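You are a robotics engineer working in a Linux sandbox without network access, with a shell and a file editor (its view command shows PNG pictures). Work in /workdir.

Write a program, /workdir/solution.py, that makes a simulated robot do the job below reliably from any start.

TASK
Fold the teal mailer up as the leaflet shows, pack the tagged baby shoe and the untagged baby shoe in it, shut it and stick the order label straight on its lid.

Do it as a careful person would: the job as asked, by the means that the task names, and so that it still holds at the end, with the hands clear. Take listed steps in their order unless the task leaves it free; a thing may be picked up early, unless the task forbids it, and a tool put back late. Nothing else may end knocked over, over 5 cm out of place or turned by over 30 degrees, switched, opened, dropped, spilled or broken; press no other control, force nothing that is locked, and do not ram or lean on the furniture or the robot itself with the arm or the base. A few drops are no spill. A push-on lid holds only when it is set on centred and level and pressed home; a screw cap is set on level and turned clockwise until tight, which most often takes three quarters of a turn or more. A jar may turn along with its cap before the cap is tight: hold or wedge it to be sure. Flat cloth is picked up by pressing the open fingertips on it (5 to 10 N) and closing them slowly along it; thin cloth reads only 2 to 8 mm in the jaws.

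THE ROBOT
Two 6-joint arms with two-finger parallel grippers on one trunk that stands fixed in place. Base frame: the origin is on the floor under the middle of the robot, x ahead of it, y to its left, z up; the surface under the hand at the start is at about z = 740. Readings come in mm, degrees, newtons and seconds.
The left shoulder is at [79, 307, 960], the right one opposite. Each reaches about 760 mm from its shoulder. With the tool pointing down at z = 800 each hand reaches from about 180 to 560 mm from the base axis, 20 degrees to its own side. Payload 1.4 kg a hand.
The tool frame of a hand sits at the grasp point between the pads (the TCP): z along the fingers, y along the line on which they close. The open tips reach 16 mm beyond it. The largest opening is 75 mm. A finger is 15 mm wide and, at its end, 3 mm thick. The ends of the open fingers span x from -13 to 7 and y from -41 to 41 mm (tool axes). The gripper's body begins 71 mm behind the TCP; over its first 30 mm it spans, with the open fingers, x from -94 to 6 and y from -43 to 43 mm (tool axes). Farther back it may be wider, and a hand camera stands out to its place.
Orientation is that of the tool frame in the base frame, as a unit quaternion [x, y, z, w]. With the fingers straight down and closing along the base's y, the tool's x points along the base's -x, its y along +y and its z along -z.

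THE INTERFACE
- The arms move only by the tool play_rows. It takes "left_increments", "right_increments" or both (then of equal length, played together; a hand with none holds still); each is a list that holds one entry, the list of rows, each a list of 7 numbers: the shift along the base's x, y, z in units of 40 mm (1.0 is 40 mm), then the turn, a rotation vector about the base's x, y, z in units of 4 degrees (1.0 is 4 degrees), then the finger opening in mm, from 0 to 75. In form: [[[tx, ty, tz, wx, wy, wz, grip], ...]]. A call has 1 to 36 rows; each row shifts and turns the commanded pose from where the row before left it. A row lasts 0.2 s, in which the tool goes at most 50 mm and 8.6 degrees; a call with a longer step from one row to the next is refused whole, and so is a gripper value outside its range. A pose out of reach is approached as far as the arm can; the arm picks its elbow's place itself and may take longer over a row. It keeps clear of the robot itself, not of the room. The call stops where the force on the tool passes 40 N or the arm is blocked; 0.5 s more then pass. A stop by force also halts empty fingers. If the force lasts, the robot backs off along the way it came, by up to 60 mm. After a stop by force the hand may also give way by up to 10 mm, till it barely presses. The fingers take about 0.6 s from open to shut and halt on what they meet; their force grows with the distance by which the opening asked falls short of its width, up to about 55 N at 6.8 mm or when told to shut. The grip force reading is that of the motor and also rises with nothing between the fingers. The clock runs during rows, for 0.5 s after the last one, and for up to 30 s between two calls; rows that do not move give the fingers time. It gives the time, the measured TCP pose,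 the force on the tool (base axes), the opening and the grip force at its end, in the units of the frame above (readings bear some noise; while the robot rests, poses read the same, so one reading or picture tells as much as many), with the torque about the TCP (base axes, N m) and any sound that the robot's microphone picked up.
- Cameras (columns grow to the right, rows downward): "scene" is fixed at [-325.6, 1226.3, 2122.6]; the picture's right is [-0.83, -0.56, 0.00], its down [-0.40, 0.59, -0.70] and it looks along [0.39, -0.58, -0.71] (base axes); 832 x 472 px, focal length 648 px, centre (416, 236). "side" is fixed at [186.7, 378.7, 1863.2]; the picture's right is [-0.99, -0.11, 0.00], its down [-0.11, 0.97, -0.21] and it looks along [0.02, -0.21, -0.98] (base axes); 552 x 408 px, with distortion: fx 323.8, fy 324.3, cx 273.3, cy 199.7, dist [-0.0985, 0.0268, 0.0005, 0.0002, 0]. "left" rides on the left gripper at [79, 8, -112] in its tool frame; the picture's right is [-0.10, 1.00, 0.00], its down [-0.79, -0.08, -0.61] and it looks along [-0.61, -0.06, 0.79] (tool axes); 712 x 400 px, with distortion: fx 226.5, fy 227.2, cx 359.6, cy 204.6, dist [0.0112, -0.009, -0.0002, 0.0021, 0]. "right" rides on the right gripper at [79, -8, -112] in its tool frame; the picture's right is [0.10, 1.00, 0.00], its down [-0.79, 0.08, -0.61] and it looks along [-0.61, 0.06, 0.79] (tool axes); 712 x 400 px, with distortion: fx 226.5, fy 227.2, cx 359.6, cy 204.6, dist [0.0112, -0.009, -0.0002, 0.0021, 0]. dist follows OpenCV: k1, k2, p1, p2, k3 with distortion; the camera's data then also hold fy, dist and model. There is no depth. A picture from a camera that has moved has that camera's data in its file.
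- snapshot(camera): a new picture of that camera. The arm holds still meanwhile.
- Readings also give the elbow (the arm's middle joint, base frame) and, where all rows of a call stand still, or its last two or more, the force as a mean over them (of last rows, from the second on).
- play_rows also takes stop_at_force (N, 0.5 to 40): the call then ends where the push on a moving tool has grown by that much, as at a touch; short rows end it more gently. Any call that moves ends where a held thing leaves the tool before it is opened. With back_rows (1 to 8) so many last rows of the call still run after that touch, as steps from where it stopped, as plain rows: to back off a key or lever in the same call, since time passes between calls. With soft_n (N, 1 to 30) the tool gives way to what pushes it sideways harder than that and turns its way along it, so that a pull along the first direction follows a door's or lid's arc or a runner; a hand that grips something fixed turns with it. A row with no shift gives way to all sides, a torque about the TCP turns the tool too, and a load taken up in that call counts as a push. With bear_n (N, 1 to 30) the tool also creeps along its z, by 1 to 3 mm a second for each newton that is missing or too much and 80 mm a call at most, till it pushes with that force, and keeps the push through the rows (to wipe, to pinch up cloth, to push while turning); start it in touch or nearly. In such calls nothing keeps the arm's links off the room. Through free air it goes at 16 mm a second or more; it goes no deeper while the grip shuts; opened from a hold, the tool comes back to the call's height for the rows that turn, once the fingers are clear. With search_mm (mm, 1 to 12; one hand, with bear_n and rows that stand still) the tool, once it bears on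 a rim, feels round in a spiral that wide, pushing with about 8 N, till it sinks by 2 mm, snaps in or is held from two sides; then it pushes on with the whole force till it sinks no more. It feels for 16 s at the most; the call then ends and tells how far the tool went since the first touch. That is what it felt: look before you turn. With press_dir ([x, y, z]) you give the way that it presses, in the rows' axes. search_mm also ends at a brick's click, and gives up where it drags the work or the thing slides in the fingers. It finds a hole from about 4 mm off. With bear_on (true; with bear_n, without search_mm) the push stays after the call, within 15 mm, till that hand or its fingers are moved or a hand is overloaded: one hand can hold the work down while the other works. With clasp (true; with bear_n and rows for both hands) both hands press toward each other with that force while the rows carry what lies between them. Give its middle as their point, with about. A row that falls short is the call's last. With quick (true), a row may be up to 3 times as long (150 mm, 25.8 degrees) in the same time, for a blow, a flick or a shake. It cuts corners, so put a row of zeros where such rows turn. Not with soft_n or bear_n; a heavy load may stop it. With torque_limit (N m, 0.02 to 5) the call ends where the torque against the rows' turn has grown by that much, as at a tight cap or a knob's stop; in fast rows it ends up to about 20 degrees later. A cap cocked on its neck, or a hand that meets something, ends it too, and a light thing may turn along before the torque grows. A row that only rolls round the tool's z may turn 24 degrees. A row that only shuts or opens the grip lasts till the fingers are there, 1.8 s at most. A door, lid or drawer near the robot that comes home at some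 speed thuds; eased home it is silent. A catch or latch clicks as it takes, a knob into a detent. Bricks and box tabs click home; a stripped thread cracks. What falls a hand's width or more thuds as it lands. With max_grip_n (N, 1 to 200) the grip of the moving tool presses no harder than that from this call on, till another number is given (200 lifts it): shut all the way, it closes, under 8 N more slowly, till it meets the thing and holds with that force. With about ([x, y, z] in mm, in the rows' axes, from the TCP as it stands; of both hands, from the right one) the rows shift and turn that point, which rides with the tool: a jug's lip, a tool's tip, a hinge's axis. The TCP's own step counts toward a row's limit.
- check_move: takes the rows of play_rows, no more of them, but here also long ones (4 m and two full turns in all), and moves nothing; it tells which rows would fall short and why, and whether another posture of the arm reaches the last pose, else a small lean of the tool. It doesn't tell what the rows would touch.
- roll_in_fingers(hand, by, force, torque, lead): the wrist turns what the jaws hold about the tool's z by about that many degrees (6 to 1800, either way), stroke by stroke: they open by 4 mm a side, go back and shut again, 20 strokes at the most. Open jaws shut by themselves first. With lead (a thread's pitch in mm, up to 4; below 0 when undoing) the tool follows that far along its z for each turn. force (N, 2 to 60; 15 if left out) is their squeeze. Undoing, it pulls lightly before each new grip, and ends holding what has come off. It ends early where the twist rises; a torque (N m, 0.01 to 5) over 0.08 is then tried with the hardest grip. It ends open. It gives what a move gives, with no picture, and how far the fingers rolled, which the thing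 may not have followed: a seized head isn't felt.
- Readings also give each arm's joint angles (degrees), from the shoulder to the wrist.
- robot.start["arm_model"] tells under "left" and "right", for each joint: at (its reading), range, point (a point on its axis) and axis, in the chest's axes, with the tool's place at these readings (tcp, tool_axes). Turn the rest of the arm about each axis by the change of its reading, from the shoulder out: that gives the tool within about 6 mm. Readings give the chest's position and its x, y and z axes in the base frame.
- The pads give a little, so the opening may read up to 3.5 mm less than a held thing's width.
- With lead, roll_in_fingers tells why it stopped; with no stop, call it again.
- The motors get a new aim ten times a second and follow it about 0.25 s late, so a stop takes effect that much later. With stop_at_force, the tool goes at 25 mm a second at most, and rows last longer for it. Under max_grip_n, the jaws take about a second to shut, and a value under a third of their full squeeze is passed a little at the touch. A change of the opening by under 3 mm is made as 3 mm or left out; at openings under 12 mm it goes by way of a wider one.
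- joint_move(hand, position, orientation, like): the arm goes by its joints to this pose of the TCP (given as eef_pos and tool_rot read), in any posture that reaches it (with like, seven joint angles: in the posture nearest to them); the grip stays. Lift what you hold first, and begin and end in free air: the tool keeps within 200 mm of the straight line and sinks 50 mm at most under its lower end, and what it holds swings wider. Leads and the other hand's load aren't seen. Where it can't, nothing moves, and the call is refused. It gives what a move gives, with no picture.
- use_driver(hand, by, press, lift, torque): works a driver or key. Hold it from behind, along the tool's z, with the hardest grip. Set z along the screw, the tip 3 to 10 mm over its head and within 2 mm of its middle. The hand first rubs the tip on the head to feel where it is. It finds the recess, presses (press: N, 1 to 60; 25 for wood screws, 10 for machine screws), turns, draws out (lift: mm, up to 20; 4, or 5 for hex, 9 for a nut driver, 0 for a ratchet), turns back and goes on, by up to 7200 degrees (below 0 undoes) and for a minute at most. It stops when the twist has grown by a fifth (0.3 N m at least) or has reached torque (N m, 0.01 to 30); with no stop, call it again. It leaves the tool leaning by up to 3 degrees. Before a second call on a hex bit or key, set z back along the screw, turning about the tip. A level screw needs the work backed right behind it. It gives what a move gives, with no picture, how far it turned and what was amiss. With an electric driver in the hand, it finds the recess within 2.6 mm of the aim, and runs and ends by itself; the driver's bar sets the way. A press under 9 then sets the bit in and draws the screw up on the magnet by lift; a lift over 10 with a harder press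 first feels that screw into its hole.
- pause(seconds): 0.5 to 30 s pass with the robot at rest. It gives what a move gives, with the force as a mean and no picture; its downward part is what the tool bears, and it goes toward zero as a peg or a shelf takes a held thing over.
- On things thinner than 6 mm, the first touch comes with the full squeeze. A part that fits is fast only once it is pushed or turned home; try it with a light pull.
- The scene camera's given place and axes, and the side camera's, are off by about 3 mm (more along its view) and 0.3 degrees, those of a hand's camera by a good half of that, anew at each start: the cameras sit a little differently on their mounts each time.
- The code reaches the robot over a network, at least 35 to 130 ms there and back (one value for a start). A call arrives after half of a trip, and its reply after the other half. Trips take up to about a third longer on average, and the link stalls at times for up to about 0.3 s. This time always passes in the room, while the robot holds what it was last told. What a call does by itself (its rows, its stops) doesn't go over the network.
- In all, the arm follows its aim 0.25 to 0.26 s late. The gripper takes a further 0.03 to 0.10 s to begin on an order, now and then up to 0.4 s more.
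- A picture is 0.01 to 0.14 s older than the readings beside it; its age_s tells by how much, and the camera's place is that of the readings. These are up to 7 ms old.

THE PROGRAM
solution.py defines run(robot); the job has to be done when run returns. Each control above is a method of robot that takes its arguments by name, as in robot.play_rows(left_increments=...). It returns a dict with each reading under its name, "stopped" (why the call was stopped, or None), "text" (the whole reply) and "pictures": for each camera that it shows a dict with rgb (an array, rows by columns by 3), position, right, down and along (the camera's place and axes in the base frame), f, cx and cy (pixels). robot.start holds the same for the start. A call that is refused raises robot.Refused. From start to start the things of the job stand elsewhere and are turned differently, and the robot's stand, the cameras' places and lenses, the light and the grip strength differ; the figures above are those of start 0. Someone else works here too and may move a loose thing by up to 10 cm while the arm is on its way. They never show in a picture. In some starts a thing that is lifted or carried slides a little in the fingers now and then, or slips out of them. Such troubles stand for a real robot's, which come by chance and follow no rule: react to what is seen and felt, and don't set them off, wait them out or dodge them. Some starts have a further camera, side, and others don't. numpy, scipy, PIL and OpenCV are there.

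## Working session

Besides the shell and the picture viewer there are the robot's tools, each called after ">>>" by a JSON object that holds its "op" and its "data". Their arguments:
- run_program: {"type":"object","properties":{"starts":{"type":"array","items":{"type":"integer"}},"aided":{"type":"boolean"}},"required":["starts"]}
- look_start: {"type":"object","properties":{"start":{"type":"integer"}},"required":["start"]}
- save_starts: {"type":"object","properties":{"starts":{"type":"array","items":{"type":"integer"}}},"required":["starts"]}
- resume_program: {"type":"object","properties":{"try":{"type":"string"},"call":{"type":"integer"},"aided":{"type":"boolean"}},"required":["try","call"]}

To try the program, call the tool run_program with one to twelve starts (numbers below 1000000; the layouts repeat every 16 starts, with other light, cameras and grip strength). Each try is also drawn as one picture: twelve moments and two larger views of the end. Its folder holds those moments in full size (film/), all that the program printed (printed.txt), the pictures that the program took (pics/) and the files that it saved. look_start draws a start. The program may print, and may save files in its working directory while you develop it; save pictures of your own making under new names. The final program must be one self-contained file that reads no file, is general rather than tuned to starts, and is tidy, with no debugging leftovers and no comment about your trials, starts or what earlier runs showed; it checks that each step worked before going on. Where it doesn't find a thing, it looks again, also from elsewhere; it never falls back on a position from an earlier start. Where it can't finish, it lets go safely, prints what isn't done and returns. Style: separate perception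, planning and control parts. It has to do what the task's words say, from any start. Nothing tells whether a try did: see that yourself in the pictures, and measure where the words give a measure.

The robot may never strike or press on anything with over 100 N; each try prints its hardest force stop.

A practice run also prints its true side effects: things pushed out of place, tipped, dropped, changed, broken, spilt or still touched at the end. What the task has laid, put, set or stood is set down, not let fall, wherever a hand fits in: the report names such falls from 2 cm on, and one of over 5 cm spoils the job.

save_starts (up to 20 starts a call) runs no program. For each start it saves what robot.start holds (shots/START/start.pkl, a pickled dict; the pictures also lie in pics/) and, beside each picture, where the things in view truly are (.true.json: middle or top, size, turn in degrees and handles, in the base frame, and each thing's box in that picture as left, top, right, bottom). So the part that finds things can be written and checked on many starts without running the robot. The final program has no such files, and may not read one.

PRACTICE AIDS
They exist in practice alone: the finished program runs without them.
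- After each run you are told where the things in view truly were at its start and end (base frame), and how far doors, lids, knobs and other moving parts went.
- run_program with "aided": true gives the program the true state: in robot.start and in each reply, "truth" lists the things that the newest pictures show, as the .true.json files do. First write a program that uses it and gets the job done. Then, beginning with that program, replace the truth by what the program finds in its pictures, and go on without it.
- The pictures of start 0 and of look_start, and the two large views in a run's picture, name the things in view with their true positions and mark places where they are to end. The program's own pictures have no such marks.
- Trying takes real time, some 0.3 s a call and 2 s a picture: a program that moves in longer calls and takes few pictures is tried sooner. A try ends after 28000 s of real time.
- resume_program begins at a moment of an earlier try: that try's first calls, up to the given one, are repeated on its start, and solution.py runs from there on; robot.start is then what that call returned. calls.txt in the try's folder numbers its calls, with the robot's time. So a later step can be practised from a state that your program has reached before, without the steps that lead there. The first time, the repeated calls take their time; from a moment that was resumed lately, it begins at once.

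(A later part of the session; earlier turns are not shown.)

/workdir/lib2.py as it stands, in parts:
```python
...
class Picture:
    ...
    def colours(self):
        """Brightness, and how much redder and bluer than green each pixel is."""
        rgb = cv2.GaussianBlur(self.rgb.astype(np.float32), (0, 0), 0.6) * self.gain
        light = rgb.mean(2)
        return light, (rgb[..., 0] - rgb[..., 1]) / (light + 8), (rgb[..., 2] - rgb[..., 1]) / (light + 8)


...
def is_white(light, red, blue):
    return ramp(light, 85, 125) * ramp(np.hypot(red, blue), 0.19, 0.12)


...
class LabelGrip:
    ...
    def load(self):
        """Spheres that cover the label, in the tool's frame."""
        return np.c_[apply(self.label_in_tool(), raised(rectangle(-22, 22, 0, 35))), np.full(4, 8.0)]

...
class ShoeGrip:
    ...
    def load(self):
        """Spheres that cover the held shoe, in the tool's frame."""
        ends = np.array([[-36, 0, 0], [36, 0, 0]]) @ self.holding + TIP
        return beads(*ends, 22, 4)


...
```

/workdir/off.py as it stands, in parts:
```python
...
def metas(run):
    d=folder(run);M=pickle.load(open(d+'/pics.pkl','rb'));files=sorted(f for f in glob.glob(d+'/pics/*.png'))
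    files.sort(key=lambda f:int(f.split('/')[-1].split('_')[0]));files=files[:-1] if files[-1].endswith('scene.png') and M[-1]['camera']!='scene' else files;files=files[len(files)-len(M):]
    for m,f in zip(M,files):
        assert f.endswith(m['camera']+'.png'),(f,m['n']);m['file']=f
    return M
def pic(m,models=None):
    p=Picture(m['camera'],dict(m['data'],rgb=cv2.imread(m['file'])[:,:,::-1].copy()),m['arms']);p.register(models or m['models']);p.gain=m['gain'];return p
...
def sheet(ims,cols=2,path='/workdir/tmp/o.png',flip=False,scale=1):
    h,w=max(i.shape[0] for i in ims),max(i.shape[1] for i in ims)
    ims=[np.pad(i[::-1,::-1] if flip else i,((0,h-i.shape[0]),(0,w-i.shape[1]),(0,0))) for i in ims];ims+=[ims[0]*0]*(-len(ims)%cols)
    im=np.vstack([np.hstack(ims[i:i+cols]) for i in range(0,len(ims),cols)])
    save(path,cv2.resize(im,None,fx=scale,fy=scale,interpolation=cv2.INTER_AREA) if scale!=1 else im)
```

>>> {"op": "run_program", "data": {"starts": [0,16,9,4,13,2], "aided": true}}

```text
start 0: the program ran to its end; ended at 103 s after 69 calls; force stops 0; side effects: ticket is still touched; picture: runs/086_start0/film.png
truly, at the start (base frame, mm): teal mailer middle [402.0, 170.0, 741.0], turned -19.0 degrees; tagged baby shoe middle [294.0, 445.0, 761.0], turned -178.0 degrees; teal mailer inside top [403.0, 174.0, 742.0], turned -19.0 degrees; untagged baby shoe middle [370.0, 556.0, 761.0], turned -126.0 degrees; order label middle [259.0, -203.0, 815.0], turned -98.0 degrees; teal mailer left front ear middle [268.0, 121.0, 741.0], turned to -0.0 degrees (shut 90.0, open 0.0); teal mailer left lid wing middle [367.0, 376.0, 741.0], turned to 0.0 degrees (shut 90.0, open 0.0); teal mailer front wall middle [373.0, 84.0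, 741.0], turned to 0.0 degrees (shut 90.0, open 0.0); teal mailer left back ear middle [326.0, 291.0, 741.0], turned to 0.0 degrees (shut 90.0, open 0.0); teal mailer left outer wall middle [293.0, 207.0, 741.0], turned to 0.0 degrees (shut 90.0, open 0.0); teal mailer left wall top middle [264.0, 217.0, 741.0], turned to 0.0 degrees (shut 90.0, open 0.0); teal mailer left inner wall middle [234.0, 227.0, 741.0], turned to 0.0 degrees (shut 90.0, open 0.0); teal mailer lid middle [461.0, 341.0, 741.0], turned to 0.0 degrees (shut 90.0, open 0.0); teal mailer right front ear middle [478.0, 50.0, 741.0], turned to -0.0 degrees (shut 90.0, open 0.0); teal mailer tuck flap middle [489.0, 423.0, 741.0], turned to -0.0 degrees (shut 90.0, open 0.0); teal mailer back wall middle [432.0, 256.0, 741.0], turned to -0.0 degrees (shut 90.0, open 0.0)
truly, at the end (base frame, mm): teal mailer middle [402.0, 170.0, 741.0], turned -19.0 degrees; tagged baby shoe middle [294.0, 445.0, 761.0], turned -178.0 degrees; teal mailer inside top [403.0, 174.0, 742.0], turned -19.0 degrees; untagged baby shoe middle [370.0, 556.0, 761.0], turned -126.0 degrees; order label middle [298.0, -212.0, 895.0], turned -99.0 degrees; label feeder middle [299.0, -209.0, 777.0], turned -98.0 degrees; teal mailer left lid wing middle [367.0, 376.0, 741.0], turned to 0.0 degrees (shut 90.0, open 0.0); teal mailer left back ear middle [326.0, 291.0, 741.0], turned to 0.0 degrees (shut 90.0, open 0.0); teal mailer left inner wall middle [234.0, 227.0, 741.0], turned to 0.0 degrees (shut 90.0, open 0.0); teal mailer left wall top middle [264.0, 217.0, 741.0], turned to 0.0 degrees (shut 90.0, open 0.0); teal mailer left outer wall middle [293.0, 207.0, 741.0], turned to 0.0 degrees (shut 90.0, open 0.0);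 teal mailer lid middle [461.0, 341.0, 741.0], turned to 0.0 degrees (shut 90.0, open 0.0); teal mailer back wall middle [432.0, 256.0, 741.0], turned to -0.0 degrees (shut 90.0, open 0.0); teal mailer tuck flap middle [489.0, 423.0, 741.0], turned to -0.0 degrees (shut 90.0, open 0.0); teal mailer left front ear middle [268.0, 121.0, 741.0], turned to -0.0 degrees (shut 90.0, open 0.0); teal mailer right lid wing middle [555.0, 311.0, 741.0], turned to 0.0 degrees (shut 90.0, open 0.0)
truly, parts that move: teal mailer left front ear turns from 90 (shut) to 0 (open) degrees: -0 at the start, -0 to -0 on the way, -0 at the end; teal mailer left lid wing turns from 90 (shut) to 0 (open) degrees: 0 at the start, 0 to 0 on the way, 0 at the end; teal mailer front wall turns from 90 (shut) to 0 (open) degrees: 0 at the start, 0 to 0 on the way, 0 at the end; teal mailer left back ear turns from 90 (shut) to 0 (open) degrees: 0 at the start, 0 to 0 on the way, 0 at the end; teal mailer left outer wall turns from 90 (shut) to 0 (open) degrees: 0 at the start, 0 to 0 on the way, 0 at the end; teal mailer left wall top turns from 90 (shut) to 0 (open) degrees: 0 at the start, 0 to 0 on the way, 0 at the end; teal mailer left inner wall turns from 90 (shut) to 0 (open) degrees: 0 at the start, 0 to 0 on the way, 0 at the end; teal mailer lid turns from 90 (shut) to 0 (open) degrees: 0 at the start, 0 to 0 on the way, 0 at the end

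start 16: the program ran to its end; ended at 108 s after 73 calls; force stops 0; side effects: ticket is still touched; picture: runs/086_start16/film.png
truly, at the start (base frame, mm): teal mailer middle [402.0, 170.0, 741.0], turned -19.0 degrees; tagged baby shoe middle [294.0, 445.0, 761.0], turned -178.0 degrees; teal mailer inside top [403.0, 174.0, 742.0], turned -19.0 degrees; untagged baby shoe middle [370.0, 556.0, 761.0], turned -126.0 degrees; order label middle [259.0, -203.0, 815.0], turned -98.0 degrees; teal mailer left front ear middle [268.0, 121.0, 741.0], turned to -0.0 degrees (shut 90.0, open 0.0); teal mailer left back ear middle [326.0, 291.0, 741.0], turned to 0.0 degrees (shut 90.0, open 0.0); teal mailer front wall middle [373.0, 84.0, 741.0], turned to 0.0 degrees (shut 90.0, open 0.0); teal mailer left inner wall middle [234.0, 227.0, 741.0], turned to 0.0 degrees (shut 90.0, open 0.0); teal mailer left lid wing middle [367.0, 376.0, 741.0], turned to 0.0 degrees (shut 90.0, open 0.0); teal mailer left wall top middle [264.0, 217.0, 741.0], turned to 0.0 degrees (shut 90.0, open 0.0); teal mailer left outer wall middle [293.0, 207.0, 741.0], turned to 0.0 degrees (shut 90.0, open 0.0); teal mailer back wall middle [432.0, 256.0, 741.0], turned to -0.0 degrees (shut 90.0, open 0.0); teal mailer right front ear middle [478.0, 50.0, 741.0], turned to -0.0 degrees (shut 90.0, open 0.0); teal mailer lid middle [461.0, 341.0, 741.0], turned to 0.0 degrees (shut 90.0, open 0.0); label feeder middle [299.0, -209.0, 777.0], turned -98.0 degrees
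truly, at the end (base frame, mm): teal mailer middle [402.0, 170.0, 741.0], turned -19.0 degrees; tagged baby shoe middle [294.0, 445.0, 761.0], turned -178.0 degrees; teal mailer inside top [403.0, 174.0, 742.0], turned -19.0 degrees; untagged baby shoe middle [370.0, 556.0, 761.0], turned -126.0 degrees; order label middle [303.0, -213.0, 892.0], turned -100.0 degrees; label feeder middle [299.0, -209.0, 777.0], turned -98.0 degrees; teal mailer front wall middle [373.0, 84.0, 741.0], turned to 0.0 degrees (shut 90.0, open 0.0); teal mailer right front ear middle [478.0, 50.0, 741.0], turned to -0.0 degrees (shut 90.0, open 0.0); teal mailer right outer wall middle [511.0, 133.0, 741.0], turned to 0.0 degrees (shut 90.0, open 0.0); teal mailer left front ear middle [268.0, 121.0, 741.0], turned to -0.0 degrees (shut 90.0, open 0.0); teal mailer right wall top middle [541.0, 123.0, 741.0], turned to 0.0 degrees (shut 90.0, open 0.0); teal mailer left outer wall middle [293.0, 207.0, 741.0], turned to 0.0 degrees (shut 90.0, open 0.0); teal mailer right inner wall middle [570.0, 113.0, 741.0], turned to 0.0 degrees (shut 90.0, open 0.0); teal mailer back wall middle [432.0, 256.0, 741.0], turned to -0.0 degrees (shut 90.0, open 0.0); teal mailer left wall top middle [264.0, 217.0, 741.0], turned to 0.0 degrees (shut 90.0, open 0.0); teal mailer right back ear middle [536.0, 219.0, 741.0], turned to 0.0 degrees (shut 90.0, open 0.0)
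truly, parts that move: teal mailer left front ear turns from 90 (shut) to 0 (open) degrees: -0 at the start, -0 to -0 on the way, -0 at the end; teal mailer left back ear turns from 90 (shut) to 0 (open) degrees: 0 at the start, 0 to 0 on the way, 0 at the end; teal mailer front wall turns from 90 (shut) to 0 (open) degrees: 0 at the start, 0 to 0 on the way, 0 at the end; teal mailer left inner wall turns from 90 (shut) to 0 (open) degrees: 0 at the start, 0 to 0 on the way, 0 at the end; teal mailer left lid wing turns from 90 (shut) to 0 (open) degrees: 0 at the start, 0 to 0 on the way, 0 at the end; teal mailer left wall top turns from 90 (shut) to 0 (open) degrees: 0 at the start, 0 to 0 on the way, 0 at the end; teal mailer left outer wall turns from 90 (shut) to 0 (open) degrees: 0 at the start, 0 to 0 on the way, 0 at the end; teal mailer back wall turns from 90 (shut) to 0 (open) degrees: -0 at the start, -0 to -0 on the way, -0 at the end

start 9: the program ran to its end; ended at 281 s after 188 calls; force stops 0; side effects: ticket is still touched; picture: runs/086_start9/film.png
truly, at the start (base frame, mm): teal mailer middle [259.0, 150.0, 741.0], turned -111.0 degrees; tagged baby shoe middle [368.0, 392.0, 761.0], turned -10.0 degrees; teal mailer inside top [262.0, 148.0, 742.0], turned -111.0 degrees; untagged baby shoe middle [471.0, 497.0, 761.0], turned 13.0 degrees; order label middle [281.0, -271.0, 815.0], turned -53.0 degrees; teal mailer right back ear middle [302.0, 14.0, 741.0], turned to 0.0 degrees (shut 90.0, open 0.0); teal mailer right wall top middle [205.0, 14.0, 741.0], turned to 0.0 degrees (shut 90.0, open 0.0); teal mailer right outer wall middle [217.0, 43.0, 741.0], turned to 0.0 degrees (shut 90.0, open 0.0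); teal mailer right inner wall middle [194.0, -15.0, 741.0], turned to 0.0 degrees (shut 90.0, open 0.0); teal mailer right lid wing middle [393.0, -10.0, 741.0], turned to 0.0 degrees (shut 90.0, open 0.0); teal mailer back wall middle [344.0, 117.0, 741.0], turned to -0.0 degrees (shut 90.0, open 0.0); teal mailer right front ear middle [135.0, 79.0, 741.0], turned to -0.0 degrees (shut 90.0, open 0.0); teal mailer left wall top middle [312.0, 286.0, 741.0], turned to 0.0 degrees (shut 90.0, open 0.0); teal mailer left inner wall middle [323.0, 315.0, 741.0], turned to 0.0 degrees (shut 90.0, open 0.0); teal mailer left outer wall middle [301.0, 257.0, 741.0], turned to 0.0 degrees (shut 90.0, open 0.0); teal mailer lid middle [427.0, 84.0, 741.0], turned to 0.0 degrees (shut 90.0, open 0.0)
truly, at the end (base frame, mm): teal mailer middle [259.0, 150.0, 741.0], turned -111.0 degrees; tagged baby shoe middle [368.0, 392.0, 761.0], turned -10.0 degrees; teal mailer inside top [262.0, 148.0, 742.0], turned -111.0 degrees; untagged baby shoe middle [471.0, 497.0, 761.0], turned 13.0 degrees; order label middle [313.0, -241.0, 896.0], turned -51.0 degrees; label feeder middle [313.0, -246.0, 777.0], turned -53.0 degrees; teal mailer left inner wall middle [323.0, 315.0, 741.0], turned to 0.0 degrees (shut 90.0, open 0.0); teal mailer left wall top middle [312.0, 286.0, 741.0], turned to 0.0 degrees (shut 90.0, open 0.0); teal mailer left outer wall middle [301.0, 257.0, 741.0], turned to 0.0 degrees (shut 90.0, open 0.0); teal mailer left front ear middle [216.0, 286.0, 741.0], turned to -0.0 degrees (shut 90.0, open 0.0); teal mailer left back ear middle [383.0, 220.0, 741.0], turned to 0.0 degrees (shut 90.0, open 0.0); teal mailer front wall middle [174.0, 183.0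, 741.0], turned to 0.0 degrees (shut 90.0, open 0.0); teal mailer right inner wall middle [194.0, -15.0, 741.0], turned to 0.0 degrees (shut 90.0, open 0.0); teal mailer right lid wing middle [393.0, -10.0, 741.0], turned to 0.0 degrees (shut 90.0, open 0.0); teal mailer right back ear middle [302.0, 14.0, 741.0], turned to 0.0 degrees (shut 90.0, open 0.0); teal mailer left lid wing middle [466.0, 175.0, 741.0], turned to 0.0 degrees (shut 90.0, open 0.0)
truly, parts that move: teal mailer right back ear turns from 90 (shut) to 0 (open) degrees: 0 at the start, 0 to 0 on the way, 0 at the end; teal mailer right wall top turns from 90 (shut) to 0 (open) degrees: 0 at the start, 0 to 0 on the way, 0 at the end; teal mailer right outer wall turns from 90 (shut) to 0 (open) degrees: 0 at the start, 0 to 0 on the way, 0 at the end; teal mailer right inner wall turns from 90 (shut) to 0 (open) degrees: 0 at the start, 0 to 0 on the way, 0 at the end; teal mailer right lid wing turns from 90 (shut) to 0 (open) degrees: 0 at the start, 0 to 0 on the way, 0 at the end; teal mailer back wall turns from 90 (shut) to 0 (open) degrees: -0 at the start, -0 to -0 on the way, -0 at the end; teal mailer right front ear turns from 90 (shut) to 0 (open) degrees: -0 at the start, -0 to -0 on the way, -0 at the end; teal mailer left wall top turns from 90 (shut) to 0 (open) degrees: 0 at the start, 0 to 0 on the way, 0 at the end
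Trouble trying to take the label: the label is not where it seemed to be.
Trouble trying to take the label: the label is not where it seemed to be.

start 4: the program ran to its end; ended at 95 s after 61 calls; force stops 0; side effects: none; picture: runs/086_start4/film.png
truly, at the start (base frame, mm): teal mailer middle [338.0, -56.0, 741.0], turned 8.0 degrees; tagged baby shoe middle [474.0, 389.0, 761.0], turned 174.0 degrees; teal mailer inside top [338.0, -53.0, 742.0], turned 8.0 degrees; untagged baby shoe middle [341.0, 383.0, 761.0], turned -139.0 degrees; order label middle [294.0, -413.0, 815.0], turned -64.0 degrees; teal mailer front wall middle [351.0, -146.0, 741.0], turned to 0.0 degrees (shut 90.0, open 0.0); teal mailer left outer wall middle [224.0, -73.0, 741.0], turned to -0.0 degrees (shut 90.0, open 0.0); teal mailer left front ear middle [241.0, -161.0, 741.0], turned to -0.0 degrees (shut 90.0, open 0.0); teal mailer back wall middle [325.0, 34.0, 741.0], turned to -0.0 degrees (shut 90.0, open 0.0); teal mailer lid middle [313.0, 123.0, 741.0], turned to 0.0 degrees (shut 90.0, open 0.0); teal mailer left wall top middle [193.0, -77.0, 741.0], turned to 0.0 degrees (shut 90.0, open 0.0); teal mailer tuck flap middle [301.0, 208.0, 741.0], turned to -0.0 degrees (shut 90.0, open 0.0); teal mailer right outer wall middle [452.0, -40.0, 741.0], turned to 0.0 degrees (shut 90.0, open 0.0); teal mailer right front ear middle [461.0, -130.0, 741.0], turned to -0.0 degrees (shut 90.0, open 0.0); teal mailer left back ear middle [216.0, 17.0, 741.0], turned to 0.0 degrees (shut 90.0, open 0.0); teal mailer left lid wing middle [214.0, 111.0, 741.0], turned to 0.0 degrees (shut 90.0, open 0.0)
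truly, at the end (base frame, mm): teal mailer middle [338.0, -56.0, 741.0], turned 8.0 degrees; tagged baby shoe middle [474.0, 389.0, 761.0], turned 174.0 degrees; teal mailer inside top [338.0, -53.0, 742.0], turned 8.0 degrees; untagged baby shoe middle [341.0, 383.0, 761.0], turned -139.0 degrees; order label middle [294.0, -413.0, 815.0], turned -64.0 degrees; label feeder middle [330.0, -395.0, 777.0], turned -64.0 degrees; teal mailer tuck flap middle [301.0, 208.0, 741.0], turned to -0.0 degrees (shut 90.0, open 0.0); teal mailer left front ear middle [241.0, -161.0, 741.0], turned to -0.0 degrees (shut 90.0, open 0.0); teal mailer front wall middle [351.0, -146.0, 741.0], turned to 0.0 degrees (shut 90.0, open 0.0); teal mailer lid middle [313.0, 123.0, 741.0], turned to 0.0 degrees (shut 90.0, open 0.0); teal mailer right lid wing middle [411.0, 139.0, 741.0], turned to 0.0 degrees (shut 90.0, open 0.0); teal mailer left lid wing middle [214.0, 111.0, 741.0], turned to 0.0 degrees (shut 90.0, open 0.0); teal mailer right front ear middle [461.0, -130.0, 741.0], turned to -0.0 degrees (shut 90.0, open 0.0); teal mailer left outer wall middle [224.0, -73.0, 741.0], turned to -0.0 degrees (shut 90.0, open 0.0); teal mailer left wall top middle [193.0, -77.0, 741.0], turned to 0.0 degrees (shut 90.0, open 0.0); teal mailer left inner wall middle [163.0, -81.0, 741.0], turned to 0.0 degrees (shut 90.0, open 0.0)
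truly, parts that move: teal mailer front wall turns from 90 (shut) to 0 (open) degrees: 0 at the start, 0 to 0 on the way, 0 at the end; teal mailer left outer wall turns from 90 (shut) to 0 (open) degrees: -0 at the start, -0 to -0 on the way, -0 at the end; teal mailer left front ear turns from 90 (shut) to 0 (open) degrees: -0 at the start, -0 to -0 on the way, -0 at the end; teal mailer back wall turns from 90 (shut) to 0 (open) degrees: -0 at the start, -0 to -0 on the way, -0 at the end; teal mailer lid turns from 90 (shut) to 0 (open) degrees: 0 at the start, 0 to 0 on the way, 0 at the end; teal mailer left wall top turns from 90 (shut) to 0 (open) degrees: 0 at the start, 0 to 0 on the way, 0 at the end; teal mailer tuck flap turns from 90 (shut) to 0 (open) degrees: -0 at the start, -0 to -0 on the way, -0 at the end; teal mailer right outer wall turns from 90 (shut) to 0 (open) degrees: 0 at the start, 0 to 0 on the way, 0 at the end
Trouble trying to take the label: the right hand cannot reach where it is needed.
Trouble trying to take the label: the right hand cannot reach where it is needed.
Trouble trying to take the label: the right hand cannot reach where it is needed.

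start 13: the program ran to its end; ended at 105 s after 75 calls; force stops 0; side effects: ticket is still touched; picture: runs/086_start13/film.png
truly, at the start (base frame, mm): teal mailer middle [394.0, 202.0, 741.0], turned -177.0 degrees; tagged baby shoe middle [618.0, 363.0, 761.0], turned -1.0 degrees; teal mailer inside top [395.0, 198.0, 742.0], turned -177.0 degrees; untagged baby shoe middle [416.0, 485.0, 761.0], turned -101.0 degrees; order label middle [423.0, -174.0, 815.0], turned -67.0 degrees; teal mailer right lid wing middle [306.0, 13.0, 741.0], turned to 0.0 degrees (shut 90.0, open 0.0); teal mailer right front ear middle [278.0, 285.0, 741.0], turned to -0.0 degrees (shut 90.0, open 0.0); teal mailer right back ear middle [289.0, 106.0, 741.0], turned to 0.0 degrees (shut 90.0, open 0.0); teal mailer front wall middle [389.0, 293.0, 741.0], turned to 0.0 degrees (shut 90.0, open 0.0); teal mailer right outer wall middle [280.0, 195.0, 741.0], turned to -0.0 degrees (shut 90.0, open 0.0); teal mailer right wall top middle [248.0, 194.0, 741.0], turned to 0.0 degrees (shut 90.0, open 0.0); teal mailer lid middle [405.0, 22.0, 741.0], turned to 0.0 degrees (shut 90.0, open 0.0); teal mailer right inner wall middle [218.0, 192.0, 741.0], turned to 0.0 degrees (shut 90.0, open 0.0); teal mailer back wall middle [400.0, 111.0, 741.0], turned to -0.0 degrees (shut 90.0, open 0.0); teal mailer tuck flap middle [410.0, -65.0, 741.0], turned to -0.0 degrees (shut 90.0, open 0.0); teal mailer left front ear middle [500.0, 298.0, 741.0], turned to -0.0 degrees (shut 90.0, open 0.0)
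truly, at the end (base frame, mm): teal mailer middle [394.0, 202.0, 741.0], turned -177.0 degrees; tagged baby shoe middle [618.0, 363.0, 761.0], turned -1.0 degrees; teal mailer inside top [395.0, 198.0, 742.0], turned -177.0 degrees; untagged baby shoe middle [416.0, 485.0, 761.0], turned -101.0 degrees; order label middle [464.0, -156.0, 892.0], turned -67.0 degrees; label feeder middle [460.0, -158.0, 777.0], turned -67.0 degrees; teal mailer tuck flap middle [410.0, -65.0, 741.0], turned to -0.0 degrees (shut 90.0, open 0.0); teal mailer right front ear middle [278.0, 285.0, 741.0], turned to -0.0 degrees (shut 90.0, open 0.0); teal mailer front wall middle [389.0, 293.0, 741.0], turned to 0.0 degrees (shut 90.0, open 0.0); teal mailer lid middle [405.0, 22.0, 741.0], turned to 0.0 degrees (shut 90.0, open 0.0); teal mailer left lid wing middle [504.0, 25.0, 741.0], turned to 0.0 degrees (shut 90.0, open 0.0); teal mailer right outer wall middle [280.0, 195.0, 741.0], turned to -0.0 degrees (shut 90.0, open 0.0); teal mailer right wall top middle [248.0, 194.0, 741.0], turned to 0.0 degrees (shut 90.0, open 0.0); teal mailer right lid wing middle [306.0, 13.0, 741.0], turned to 0.0 degrees (shut 90.0, open 0.0); teal mailer right inner wall middle [218.0, 192.0, 741.0], turned to 0.0 degrees (shut 90.0, open 0.0); teal mailer left front ear middle [500.0, 298.0, 741.0], turned to -0.0 degrees (shut 90.0, open 0.0)
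truly, parts that move: teal mailer right lid wing turns from 90 (shut) to 0 (open) degrees: 0 at the start, 0 to 0 on the way, 0 at the end; teal mailer right front ear turns from 90 (shut) to 0 (open) degrees: -0 at the start, -0 to -0 on the way, -0 at the end; teal mailer right back ear turns from 90 (shut) to 0 (open) degrees: 0 at the start, 0 to 0 on the way, 0 at the end; teal mailer front wall turns from 90 (shut) to 0 (open) degrees: 0 at the start, 0 to 0 on the way, 0 at the end; teal mailer right outer wall turns from 90 (shut) to 0 (open) degrees: -0 at the start, -0 to -0 on the way, -0 at the end; teal mailer right wall top turns from 90 (shut) to 0 (open) degrees: 0 at the start, 0 to 0 on the way, 0 at the end; teal mailer lid turns from 90 (shut) to 0 (open) degrees: 0 at the start, 0 to 0 on the way, 0 at the end; teal mailer right inner wall turns from 90 (shut) to 0 (open) degrees: 0 at the start, 0 to 0 on the way, 0 at the end

start 2: the program ran to its end; ended at 156 s after 103 calls; force stops 0; side effects: ticket is still touched; picture: runs/086_start2/film.png
truly, at the start (base frame, mm): teal mailer middle [313.0, 7.0, 741.0], turned -89.0 degrees; tagged baby shoe middle [459.0, 234.0, 761.0], turned 157.0 degrees; teal mailer inside top [317.0, 7.0, 742.0], turned -89.0 degrees; untagged baby shoe middle [320.0, 363.0, 761.0], turned -68.0 degrees; order label middle [468.0, -314.0, 815.0], turned -97.0 degrees; teal mailer left inner wall middle [310.0, 184.0, 741.0], turned to 0.0 degrees (shut 90.0, open 0.0); teal mailer front wall middle [223.0, 5.0, 741.0], turned to 0.0 degrees (shut 90.0, open 0.0); teal mailer right front ear middle [226.0, -106.0, 741.0], turned to -0.0 degrees (shut 90.0, open 0.0); teal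 mailer right outer wall middle [316.0, -108.0, 741.0], turned to 0.0 degrees (shut 90.0, open 0.0); teal mailer left wall top middle [310.0, 153.0, 741.0], turned to 0.0 degrees (shut 90.0, open 0.0); teal mailer right wall top middle [316.0, -140.0, 741.0], turned to 0.0 degrees (shut 90.0, open 0.0); teal mailer left outer wall middle [311.0, 122.0, 741.0], turned to 0.0 degrees (shut 90.0, open 0.0); teal mailer right inner wall middle [317.0, -171.0, 741.0], turned to 0.0 degrees (shut 90.0, open 0.0); teal mailer back wall middle [404.0, 8.0, 741.0], turned to -0.0 degrees (shut 90.0, open 0.0); teal mailer right back ear middle [405.0, -103.0, 741.0], turned to 0.0 degrees (shut 90.0, open 0.0); teal mailer left back ear middle [401.0, 119.0, 741.0], turned to 0.0 degrees (shut 90.0, open 0.0)
truly, at the end (base frame, mm): teal mailer middle [313.0, 7.0, 741.0], turned -89.0 degrees; tagged baby shoe middle [459.0, 234.0, 761.0], turned 157.0 degrees; teal mailer inside top [317.0, 7.0, 742.0], turned -89.0 degrees; untagged baby shoe middle [320.0, 363.0, 761.0], turned -68.0 degrees; order label middle [511.0, -318.0, 891.0], turned -97.0 degrees; label feeder middle [508.0, -318.0, 777.0], turned -97.0 degrees; teal mailer right inner wall middle [317.0, -171.0, 741.0], turned to 0.0 degrees (shut 90.0, open 0.0); teal mailer right back ear middle [405.0, -103.0, 741.0], turned to 0.0 degrees (shut 90.0, open 0.0); teal mailer right lid wing middle [499.0, -89.0, 741.0], turned to 0.0 degrees (shut 90.0, open 0.0); teal mailer left inner wall middle [310.0, 184.0, 741.0], turned to 0.0 degrees (shut 90.0, open 0.0); teal mailer right wall top middle [316.0, -140.0, 741.0], turned to 0.0 degrees (shut 90.0, open 0.0); teal mailer left wall top middle [310.0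, 153.0, 741.0], turned to 0.0 degrees (shut 90.0, open 0.0); teal mailer right outer wall middle [316.0, -108.0, 741.0], turned to 0.0 degrees (shut 90.0, open 0.0); teal mailer left outer wall middle [311.0, 122.0, 741.0], turned to 0.0 degrees (shut 90.0, open 0.0); teal mailer left front ear middle [222.0, 116.0, 741.0], turned to -0.0 degrees (shut 90.0, open 0.0); teal mailer left back ear middle [401.0, 119.0, 741.0], turned to 0.0 degrees (shut 90.0, open 0.0)
truly, parts that move: teal mailer left inner wall turns from 90 (shut) to 0 (open) degrees: 0 at the start, 0 to 0 on the way, 0 at the end; teal mailer front wall turns from 90 (shut) to 0 (open) degrees: 0 at the start, 0 to 0 on the way, 0 at the end; teal mailer right front ear turns from 90 (shut) to 0 (open) degrees: -0 at the start, -0 to -0 on the way, -0 at the end; teal mailer right outer wall turns from 90 (shut) to 0 (open) degrees: 0 at the start, 0 to 0 on the way, 0 at the end; teal mailer left wall top turns from 90 (shut) to 0 (open) degrees: 0 at the start, 0 to 0 on the way, 0 at the end; teal mailer right wall top turns from 90 (shut) to 0 (open) degrees: 0 at the start, 0 to 0 on the way, 0 at the end; teal mailer left outer wall turns from 90 (shut) to 0 (open) degrees: 0 at the start, 0 to 0 on the way, 0 at the end; teal mailer right inner wall turns from 90 (shut) to 0 (open) degrees: 0 at the start, 0 to 0 on the way, 0 at the end
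```

```bash
cd /workdir; for d in runs/086*; do echo == $d; grep -v "^STEP\|calib views" $d/log.txt | cut -c1-260; done
```

```text
== runs/086_start0
  room: front 188.0 leaflet 690.0 label (264,-204,-96) shoes (364,552,54) (292,444,174) | true (297,445,-178) (372,557,-126) (265,-203,-98) (305,-209,-98)
grip 33.50504826562063 0 75 1
  find_label guess (264,-204,-96) -> (265,-204,-99) score 0.55 true (265,-203,-98)
  label pinched 60 fresh 60 true [ 1.8  6.  17. ] yaw 0.3 tilt 11 [ 0. 33.] | if held [  1.1 -16.4 -17.4] tip [  1.2 -22.   16.1] w 0.4
  find_label guess (265,-204,-99) -> None score 0.19 true (264,-205,-99)
  label peeled 63 fresh 63 true [ 0.9 -1.3 85. ] yaw 0.3 tilt 76 [ 44. 127.] | if held [ 1.2 -1.8 75.8] tip [  1.1  -7.4 109.3] w 0.4
  label flat 66 fresh 66 true [ 1.4 39.4 80. ] yaw 0.3 tilt 41 [ 53. 107.] | if held [ 1.7 46.1 75. ] tip [ 1.6 20.5 97.4] w 0.4
empty 0.0 0.0
TRUE tagged b(-192,225,-159)z21 untagged(-156,355,-107)z21 order la(26,-395,-80)z155 Lfe=-0 Lw=0 F=0 Lbe=0 Lo=0 Lt=0 Li=0 lid=0 Rfe=-0 T=-0 B=-0 Rw=0 Rbe=0 Ro=0 Rt=0 Ri=0
END call 69 t=103 cpu=6
== runs/086_start13
  room: front 192.0 leaflet 678.0 label (420,-176,-69) shoes (412,484,84) (620,364,6) | true (615,360,-1) (413,482,-101) (421,-177,-67) (458,-161,-67)
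grip 4.000907056863882 16 35 -1
  find_label guess (420,-176,-69) -> None score 0.40 true (421,-177,-67)
  find_label guess (420,-176,-60) -> (417,-178,-67) score 0.41 true (421,-177,-67)
  label pinched 66 fresh 66 true [0.7 6.9 8. ] yaw 0.1 tilt 0 [ 0. 16.] | if held [  1.2  -2.4 -11.3] tip [  1.1 -28.6  10.4] w 0.2
  find_label guess (417,-178,-67) -> None score 0.19 true (436,-170,-67)
  label peeled 69 fresh 69 true [ 0.2 21.2 57. ] yaw 0.1 tilt 40 [30. 84.] | if held [ 0.5 17.8 55.7] tip [ 0.3 -7.8 78. ] w 0.2
  label flat 72 fresh 72 true [-0.2 48.5 77. ] yaw 0.1 tilt 41 [ 49. 104.] | if held [ 0.3 45.  75.8] tip [ 0.1 19.3 98.1] w 0.2
empty 0.0 0.0
TRUE tagged b(-232,-149,176)z21 untagged(-37,-281,76)z21 order la(-51,361,110)z152 Rw=0 Rfe=-0 Rbe=0 F=0 Ro=-0 Rt=0 lid=0 Ri=0 B=-0 T=-0 Lfe=-0 Lo=0 Lt=0 Lbe=0 Lw=0 Li=0
END call 75 t=105 cpu=6
== runs/086_start16
  room: front 200.0 leaflet 690.0 label (264,-204,-96) shoes (372,560,54) (296,444,174) | true (297,445,-178) (372,557,-126) (264,-203,-98) (304,-209,-98)
grip 36.76030100817049 -8 75 1
  find_label guess (264,-204,-96) -> (264,-203,-99) score 0.57 true (264,-203,-98)
  label pinched 64 fresh 64 true [-2.7  9.5 14. ] yaw 0.2 tilt 0 [ 0. 28.] | if held [ -3.9 -13.2 -14.1] tip [ -3.1 -19.3  19.4] w 0.2
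  find_label guess (264,-203,-99) -> None score 0.24 true (264,-206,-100)
  label peeled 67 fresh 67 true [ 1.7  1.1 78. ] yaw -0.8 tilt 76 [ 36. 120.] | if held [ 1.9 -1.3 76.1] tip [  1.7  -6.8 109.7] w 0.2
  label flat 70 fresh 70 true [ 2.7 44.9 77. ] yaw -0.8 tilt 41 [ 49. 104.] | if held [ 1.2 44.7 76.7] tip [ 1.  19.3 99.2] w 0.2
empty 0.0 0.0
TRUE tagged b(-192,225,-159)z21 untagged(-156,355,-107)z21 order la(31,-394,-81)z152 Lfe=-0 Lbe=0 F=0 Li=0 Lw=0 Lt=0 Lo=0 B=-0 Rfe=-0 lid=0 T=-0 Rw=0 Rbe=0 Ro=0 Rt=0 Ri=0
END call 73 t=108 cpu=7
== runs/086_start2
  room: front 200.0 leaflet 654.0 label (476,-316,-96) shoes (324,356,114) (460,228,144) | true (465,233,157) (325,361,-68) (478,-315,-97) (518,-319,-97)
grip 0.2900130559968136 0 35 1
  find_label guess (476,-316,-96) -> None score 0.38 true (478,-315,-97)
  find_label guess (476,-316,-96) -> None score 0.40 true (478,-315,-97)
  find_label guess (480,-316,-96) -> (476,-315,-96) score 0.48 true (478,-315,-97)
  label pinched 94 fresh 94 true [0.1 3.7 8. ] yaw -0.6 tilt 0 [ 0. 16.] | if held [ -1.2  -2.5 -10.6] tip [ -1.  -28.6  11.3] w 0.2
  find_label guess (476,-315,-96) -> None score 0.20 true (494,-316,-97)
  label peeled 97 fresh 97 true [-0.4 17.7 57. ] yaw -0.6 tilt 40 [30. 84.] | if held [-1.4 17.3 56.5] tip [-1.2 -8.4 78.8] w 0.2
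  label flat 100 fresh 100 true [-0.5 44.9 76. ] yaw -0.6 tilt 41 [ 49. 103.] | if held [-1.9 44.3 75.7] tip [-2.  18.8 98.2] w 0.2
empty 0.0 0.0
TRUE tagged b(-224,150,-114)z21 untagged(-356,13,21)z21 order la(328,192,-8)z151 Li=0 F=0 Rfe=-0 Ro=0 Lt=0 Rt=0 Lo=0 Ri=0 B=-0 Rbe=0 Lbe=0 Lfe=-0 Lw=0 lid=0 Rw=0 T=-0
END call 103 t=156 cpu=10
== runs/086_start4
  room: front 136.0 leaflet 614.0 label (280,-412,-66) shoes (324,384,42) (456,388,174) | true (460,390,174) (327,384,-139) (281,-412,-64) (317,-394,-64)
grip 12.618706873694961 32 35 -1
  find_label guess (280,-412,-66) -> None score 0.34 true (281,-412,-64)
>> Trouble trying to take the label: the right hand cannot reach where it is needed.
>> Trouble trying to take the label: the right hand cannot reach where it is needed.
>> Trouble trying to take the label: the right hand cannot reach where it is needed.
GAVE UP
  label peeled 61 fresh 61 true [154.7 952.9   0. ] yaw 101.1 tilt 0 [-1.  1.] | if held [120.4 928.9  92.4] tip [138.  923.9 121.1] w 74.8
Traceback (most recent call last):
  File "/workdir/harness.py", line 157, in drive
    if after: after(job)
              ~~~~~^^^^^
  File "solution.py", line 20, in after
    self.go(g.hand,(60,g.way(20,100,0)),frame=self.room.label);label_state(self,'flat',(g.hand,'scene'))
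    ~~~~~~~^^^^^^^^^^^^^^^^^^^^^^^^^^^^^^^^^^^^^^^^^^^^^^^^^^^
  File "solution.py", line 13, in go
    return _go(self,hand,*legs,**o)
  File "/workdir/lib2.py", line 2174, in go
    self.rig.move([(speed, {hand: [way.on(frame) for way in ways]}) for speed, *ways in legs], **options)
    ~~~~~~~~~~~~~^^^^^^^^^^^^^^^^^^^^^^^^^^^^^^^^^^^^^^^^^^^^^^^^^^^^^^^^^^^^^^^^^^^^^^^^^^^^^^^^^^^^^^^^
  File "/workdir/lib2.py", line 2116, in move
    raise Failed(f"the {hand} hand cannot reach where it is needed")
lib2.Failed: the right hand cannot reach where it is needed

END call 61 t=95 cpu=8
== runs/086_start9
  room: front 140.0 leaflet 630.0 label (272,-272,-51) shoes (468,496,6) (364,392,174) | true (362,390,-10) (465,495,13) (270,-272,-53) (302,-247,-53)
grip 21.651263190770365 32 55 -1
  find_label guess (272,-272,-51) -> None score 0.36 true (270,-272,-53)
  find_label guess (276,-272,-48) -> None score 0.40 true (270,-272,-53)
  find_label guess (276,-268,-54) -> None score 0.34 true (270,-272,-53)
>> Trouble trying to take the label: the label is not where it seemed to be.
  find_label guess (276,-268,-45) -> None score 0.29 true (270,-272,-53)
  find_label guess (280,-276,-69) -> (274,-270,-54) score 0.44 true (270,-272,-53)
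  find_label guess (274,-270,-54) -> None score 0.36 true (270,-272,-53)
>> Trouble trying to take the label: the label is not where it seemed to be.
  find_label guess (276,-268,-48) -> None score 0.33 true (270,-272,-53)
  find_label guess (276,-268,-54) -> (275,-268,-51) score 0.42 true (270,-272,-53)
  label pinched 179 fresh 179 true [-0.  -0.6 12. ] yaw -1.4 tilt 0 [ 0. 24.] | if held [  2.6  -9.  -18.2] tip [  2.5 -25.7  11.4] w 0.4
  find_label guess (275,-268,-51) -> None score 0.21 true (277,-263,-52)
  label peeled 182 fresh 182 true [-2.   4.9 73. ] yaw -1.4 tilt 58 [ 37. 109.] | if held [-0.7 10.2 66.9] tip [-0.7 -6.3 96.6] w 0.4
  label flat 185 fresh 185 true [-2.3 37.5 81. ] yaw -0.4 tilt 40 [ 54. 108.] | if held [-0.7 45.9 77. ] tip [-0.5 20.3 99.4] w 0.4
empty 0.0 0.0
TRUE tagged b(-265,15,101)z21 untagged(-400,74,124)z21 order la(346,191,60)z156 Rbe=0 Rt=0 Ro=0 Ri=0 Rw=0 B=-0 Rfe=-0 Lt=0 Li=0 Lo=0 lid=0 Lfe=-0 Lbe=0 F=0 Lw=0 T=-0
END call 188 t=281 cpu=20
```

```bash
cd /workdir; cat off.py; python3 - <<'E'
import sys;sys.path.insert(0,'/workdir')
from off import *
for r in('086_start0','086_start13','086_start2','086_start4','086_start9'):
    print(r,[(m['n'],m['camera'][0],m['where'].split('/')[1][:8]) for m in metas(r) if m['step']=='take the label' and 'look_round' not in m['where']])
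E
```

```text
"""offline access to the pictures of a harness run"""
import sys,glob,pickle,json,copy
sys.path.insert(0,'/workdir')
from lib2 import *
from util import save
np.set_printoptions(suppress=True,precision=1,linewidth=200)
def folder(run): return glob.glob(f'/workdir/runs/{run}*')[0]
def metas(run):
    d=folder(run);M=pickle.load(open(d+'/pics.pkl','rb'));files=sorted(f for f in glob.glob(d+'/pics/*.png'))
    files.sort(key=lambda f:int(f.split('/')[-1].split('_')[0]));files=files[:-1] if files[-1].endswith('scene.png') and M[-1]['camera']!='scene' else files;files=files[len(files)-len(M):]
    for m,f in zip(M,files):
        assert f.endswith(m['camera']+'.png'),(f,m['n']);m['file']=f
    return M
def pic(m,models=None):
    p=Picture(m['camera'],dict(m['data'],rgb=cv2.imread(m['file'])[:,:,::-1].copy()),m['arms']);p.register(models or m['models']);p.gain=m['gain'];return p
def fmt(F): return 'None' if F is None else f'({F[0,3]:.0f},{F[1,3]:.0f},{heading(F):.0f})'
def true(m,name='teal mailer'):
    return next((shift(*t['centre'][:2],740)@turn(Z,t['yaw']) for t in m['truth'] or [] if t['name']==name),None)
def draw(p,mailer=None,polys=(),hid=False):
    im=p.rgb.copy()
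    if hid: im[p.hidden]=im[p.hidden]//2+np.array([90,0,0],np.uint8)
    for poly in ([] if mailer is None else mailer.polygons())+list(polys):
        pts=np.vstack([np.linspace(a,b,8) for a,b in zip(poly,np.roll(poly,-1,0))]);ok=(pts-p.pose[:3,3])@p.pose[:3,2]>15
        px=p.project(pts)
        for a,b,o in zip(px,np.roll(px,-1,0),ok&np.roll(ok,-1)):
            if o and np.abs([a,b]).max()<3000: cv2.line(im,tuple((a*8).astype(int)),tuple((b*8).astype(int)),(255,255,0),1,cv2.LINE_AA,3)
    return im
def sheet(ims,cols=2,path='/workdir/tmp/o.png',flip=False,scale=1):
    h,w=max(i.shape[0] for i in ims),max(i.shape[1] for i in ims)
    ims=[np.pad(i[::-1,::-1] if flip else i,((0,h-i.shape[0]),(0,w-i.shape[1]),(0,0))) for i in ims];ims+=[ims[0]*0]*(-len(ims)%cols)
    im=np.vstack([np.hstack(ims[i:i+cols]) for i in range(0,len(ims),cols)])
    save(path,cv2.resize(im,None,fx=scale,fy=scale,interpolation=cv2.INTER_AREA) if scale!=1 else im)Traceback (most recent call last):
  File "<stdin>", line 4, in <module>
  File "/workdir/off.py", line 12, in metas
    assert f.endswith(m['camera']+'.png'),(f,m['n']);m['file']=f
           ~~~~~~~~~~^^^^^^^^^^^^^^^^^^^^
AssertionError: ('/workdir/runs/086_start0/pics/006_left.png', 2)
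```

```bash
cd /workdir; ls runs/086_start0/pics/*.png | xargs -n1 basename | tr '\n' ' '; python3 - <<'E'
import pickle
M=pickle.load(open('/workdir/runs/086_start0/pics.pkl','rb'));print([(m['n'],m['camera'][0]) for m in M])
E
head -c 600 runs/086_start0/calls.txt; tail -n 4 runs/086_start0/calls.txt
```

```text
000_left.png 000_right.png 000_scene.png 000_side.png 002_right.png 006_left.png 009_left.png 013_left.png 017_left.png 021_left.png 027_right.png 031_right.png 035_right.png 039_right.png 042_right.png 043_left.png 047_right.png 051_right.png 054_left.png 058_left.png 059_scene.png 065_right.png 073_right.png 074_scene.png 076_right.png 077_scene.png 079_right.png 080_scene.png 083_scene.png [(2, 'r'), (5, 'l'), (8, 'l'), (11, 'l'), (14, 'l'), (17, 'l'), (21, 'r'), (24, 'r'), (27, 'r'), (30, 'r'), (33, 'r'), (34, 'l'), (37, 'r'), (40, 'r'), (43, 'l'), (46, 'l'), (47, 's'), (52, 'r'), (59, 'r'), (60, 's'), (62, 'r'), (63, 's'), (65, 'r'), (66, 's')]
1 4.3 s play_rows
2 4.4 s snapshot
3 7.4 s play_rows
4 8.2 s play_rows
5 8.3 s snapshot
6 10.9 s play_rows
7 11.8 s play_rows
8 11.8 s snapshot
9 14.9 s play_rows
10 15.7 s play_rows
11 15.8 s snapshot
12 20.6 s play_rows
13 21.4 s play_rows
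14 21.5 s snapshot
15 25.0 s play_rows
16 25.8 s play_rows
17 25.9 s snapshot
18 30.9 s play_rows
19 35.9 s play_rows
20 36.7 s play_rows
21 36.8 s snapshot
22 40.2 s play_rows
23 41.0 s play_rows
24 41.1 s snapshot
25 47.7 s play_rows
26 48.5 s play_rows
27 48.6 s snapshot
28 52.4 s play_rows
29 53.2 s play_rows
30 53.3 s snapshot
31 56.6 s play_rows
32 566 99.9 s snapshot
67 101.9 s play_rows
68 103.1 s play_rows
69 103.2 s snapshot
```

```bash
cd /workdir; python3 - <<'E'
s=open('off.py').read()
i=s.index("files=files[:-1] if");j=s.index("\n",i)
s=s[:i]+"files=files if 'Traceback' in open(d+'/log.txt').read() else files[:-1];files=files[len(files)-len(M):]"+s[j:]
open('off.py','w').write(s)
E
cat > tmp/lv.py <<'E'
import sys;sys.path.insert(0,'/workdir')
from off import *
ims=[]
for r in('086_start0','086_start13','086_start2','086_start4','086_start9','086_start16'):
    M=[m for m in metas(r) if m['step']=='take the label' and 'look_round' not in m['where'] and 'hover_at' in m['where']]
    print(r,[m['n'] for m in M])
    p=pic(M[-1]);im=p.rgb.copy()
    if len(sys.argv)>1:
        w=is_white(*p.colours());im=np.dstack([w*255,w*255,np.maximum(w,p.hidden*.6)*255]).astype(np.uint8)
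    ims.append(im[100:,130:590])
sheet(ims,3)
E
python3 tmp/lv.py 1; cp tmp/o.png tmp/o2.png; python3 tmp/lv.py
```

```text
086_start0 [52]
086_start13 [52, 60]
086_start2 [52, 78, 86]
086_start4 [50]
086_start9 [50, 57, 83, 110, 116, 120, 149, 174]
086_start16 [56]
086_start0 [52]
086_start13 [52, 60]
086_start2 [52, 78, 86]
086_start4 [50]
086_start9 [50, 57, 83, 110, 116, 120, 149, 174]
086_start16 [56]
```

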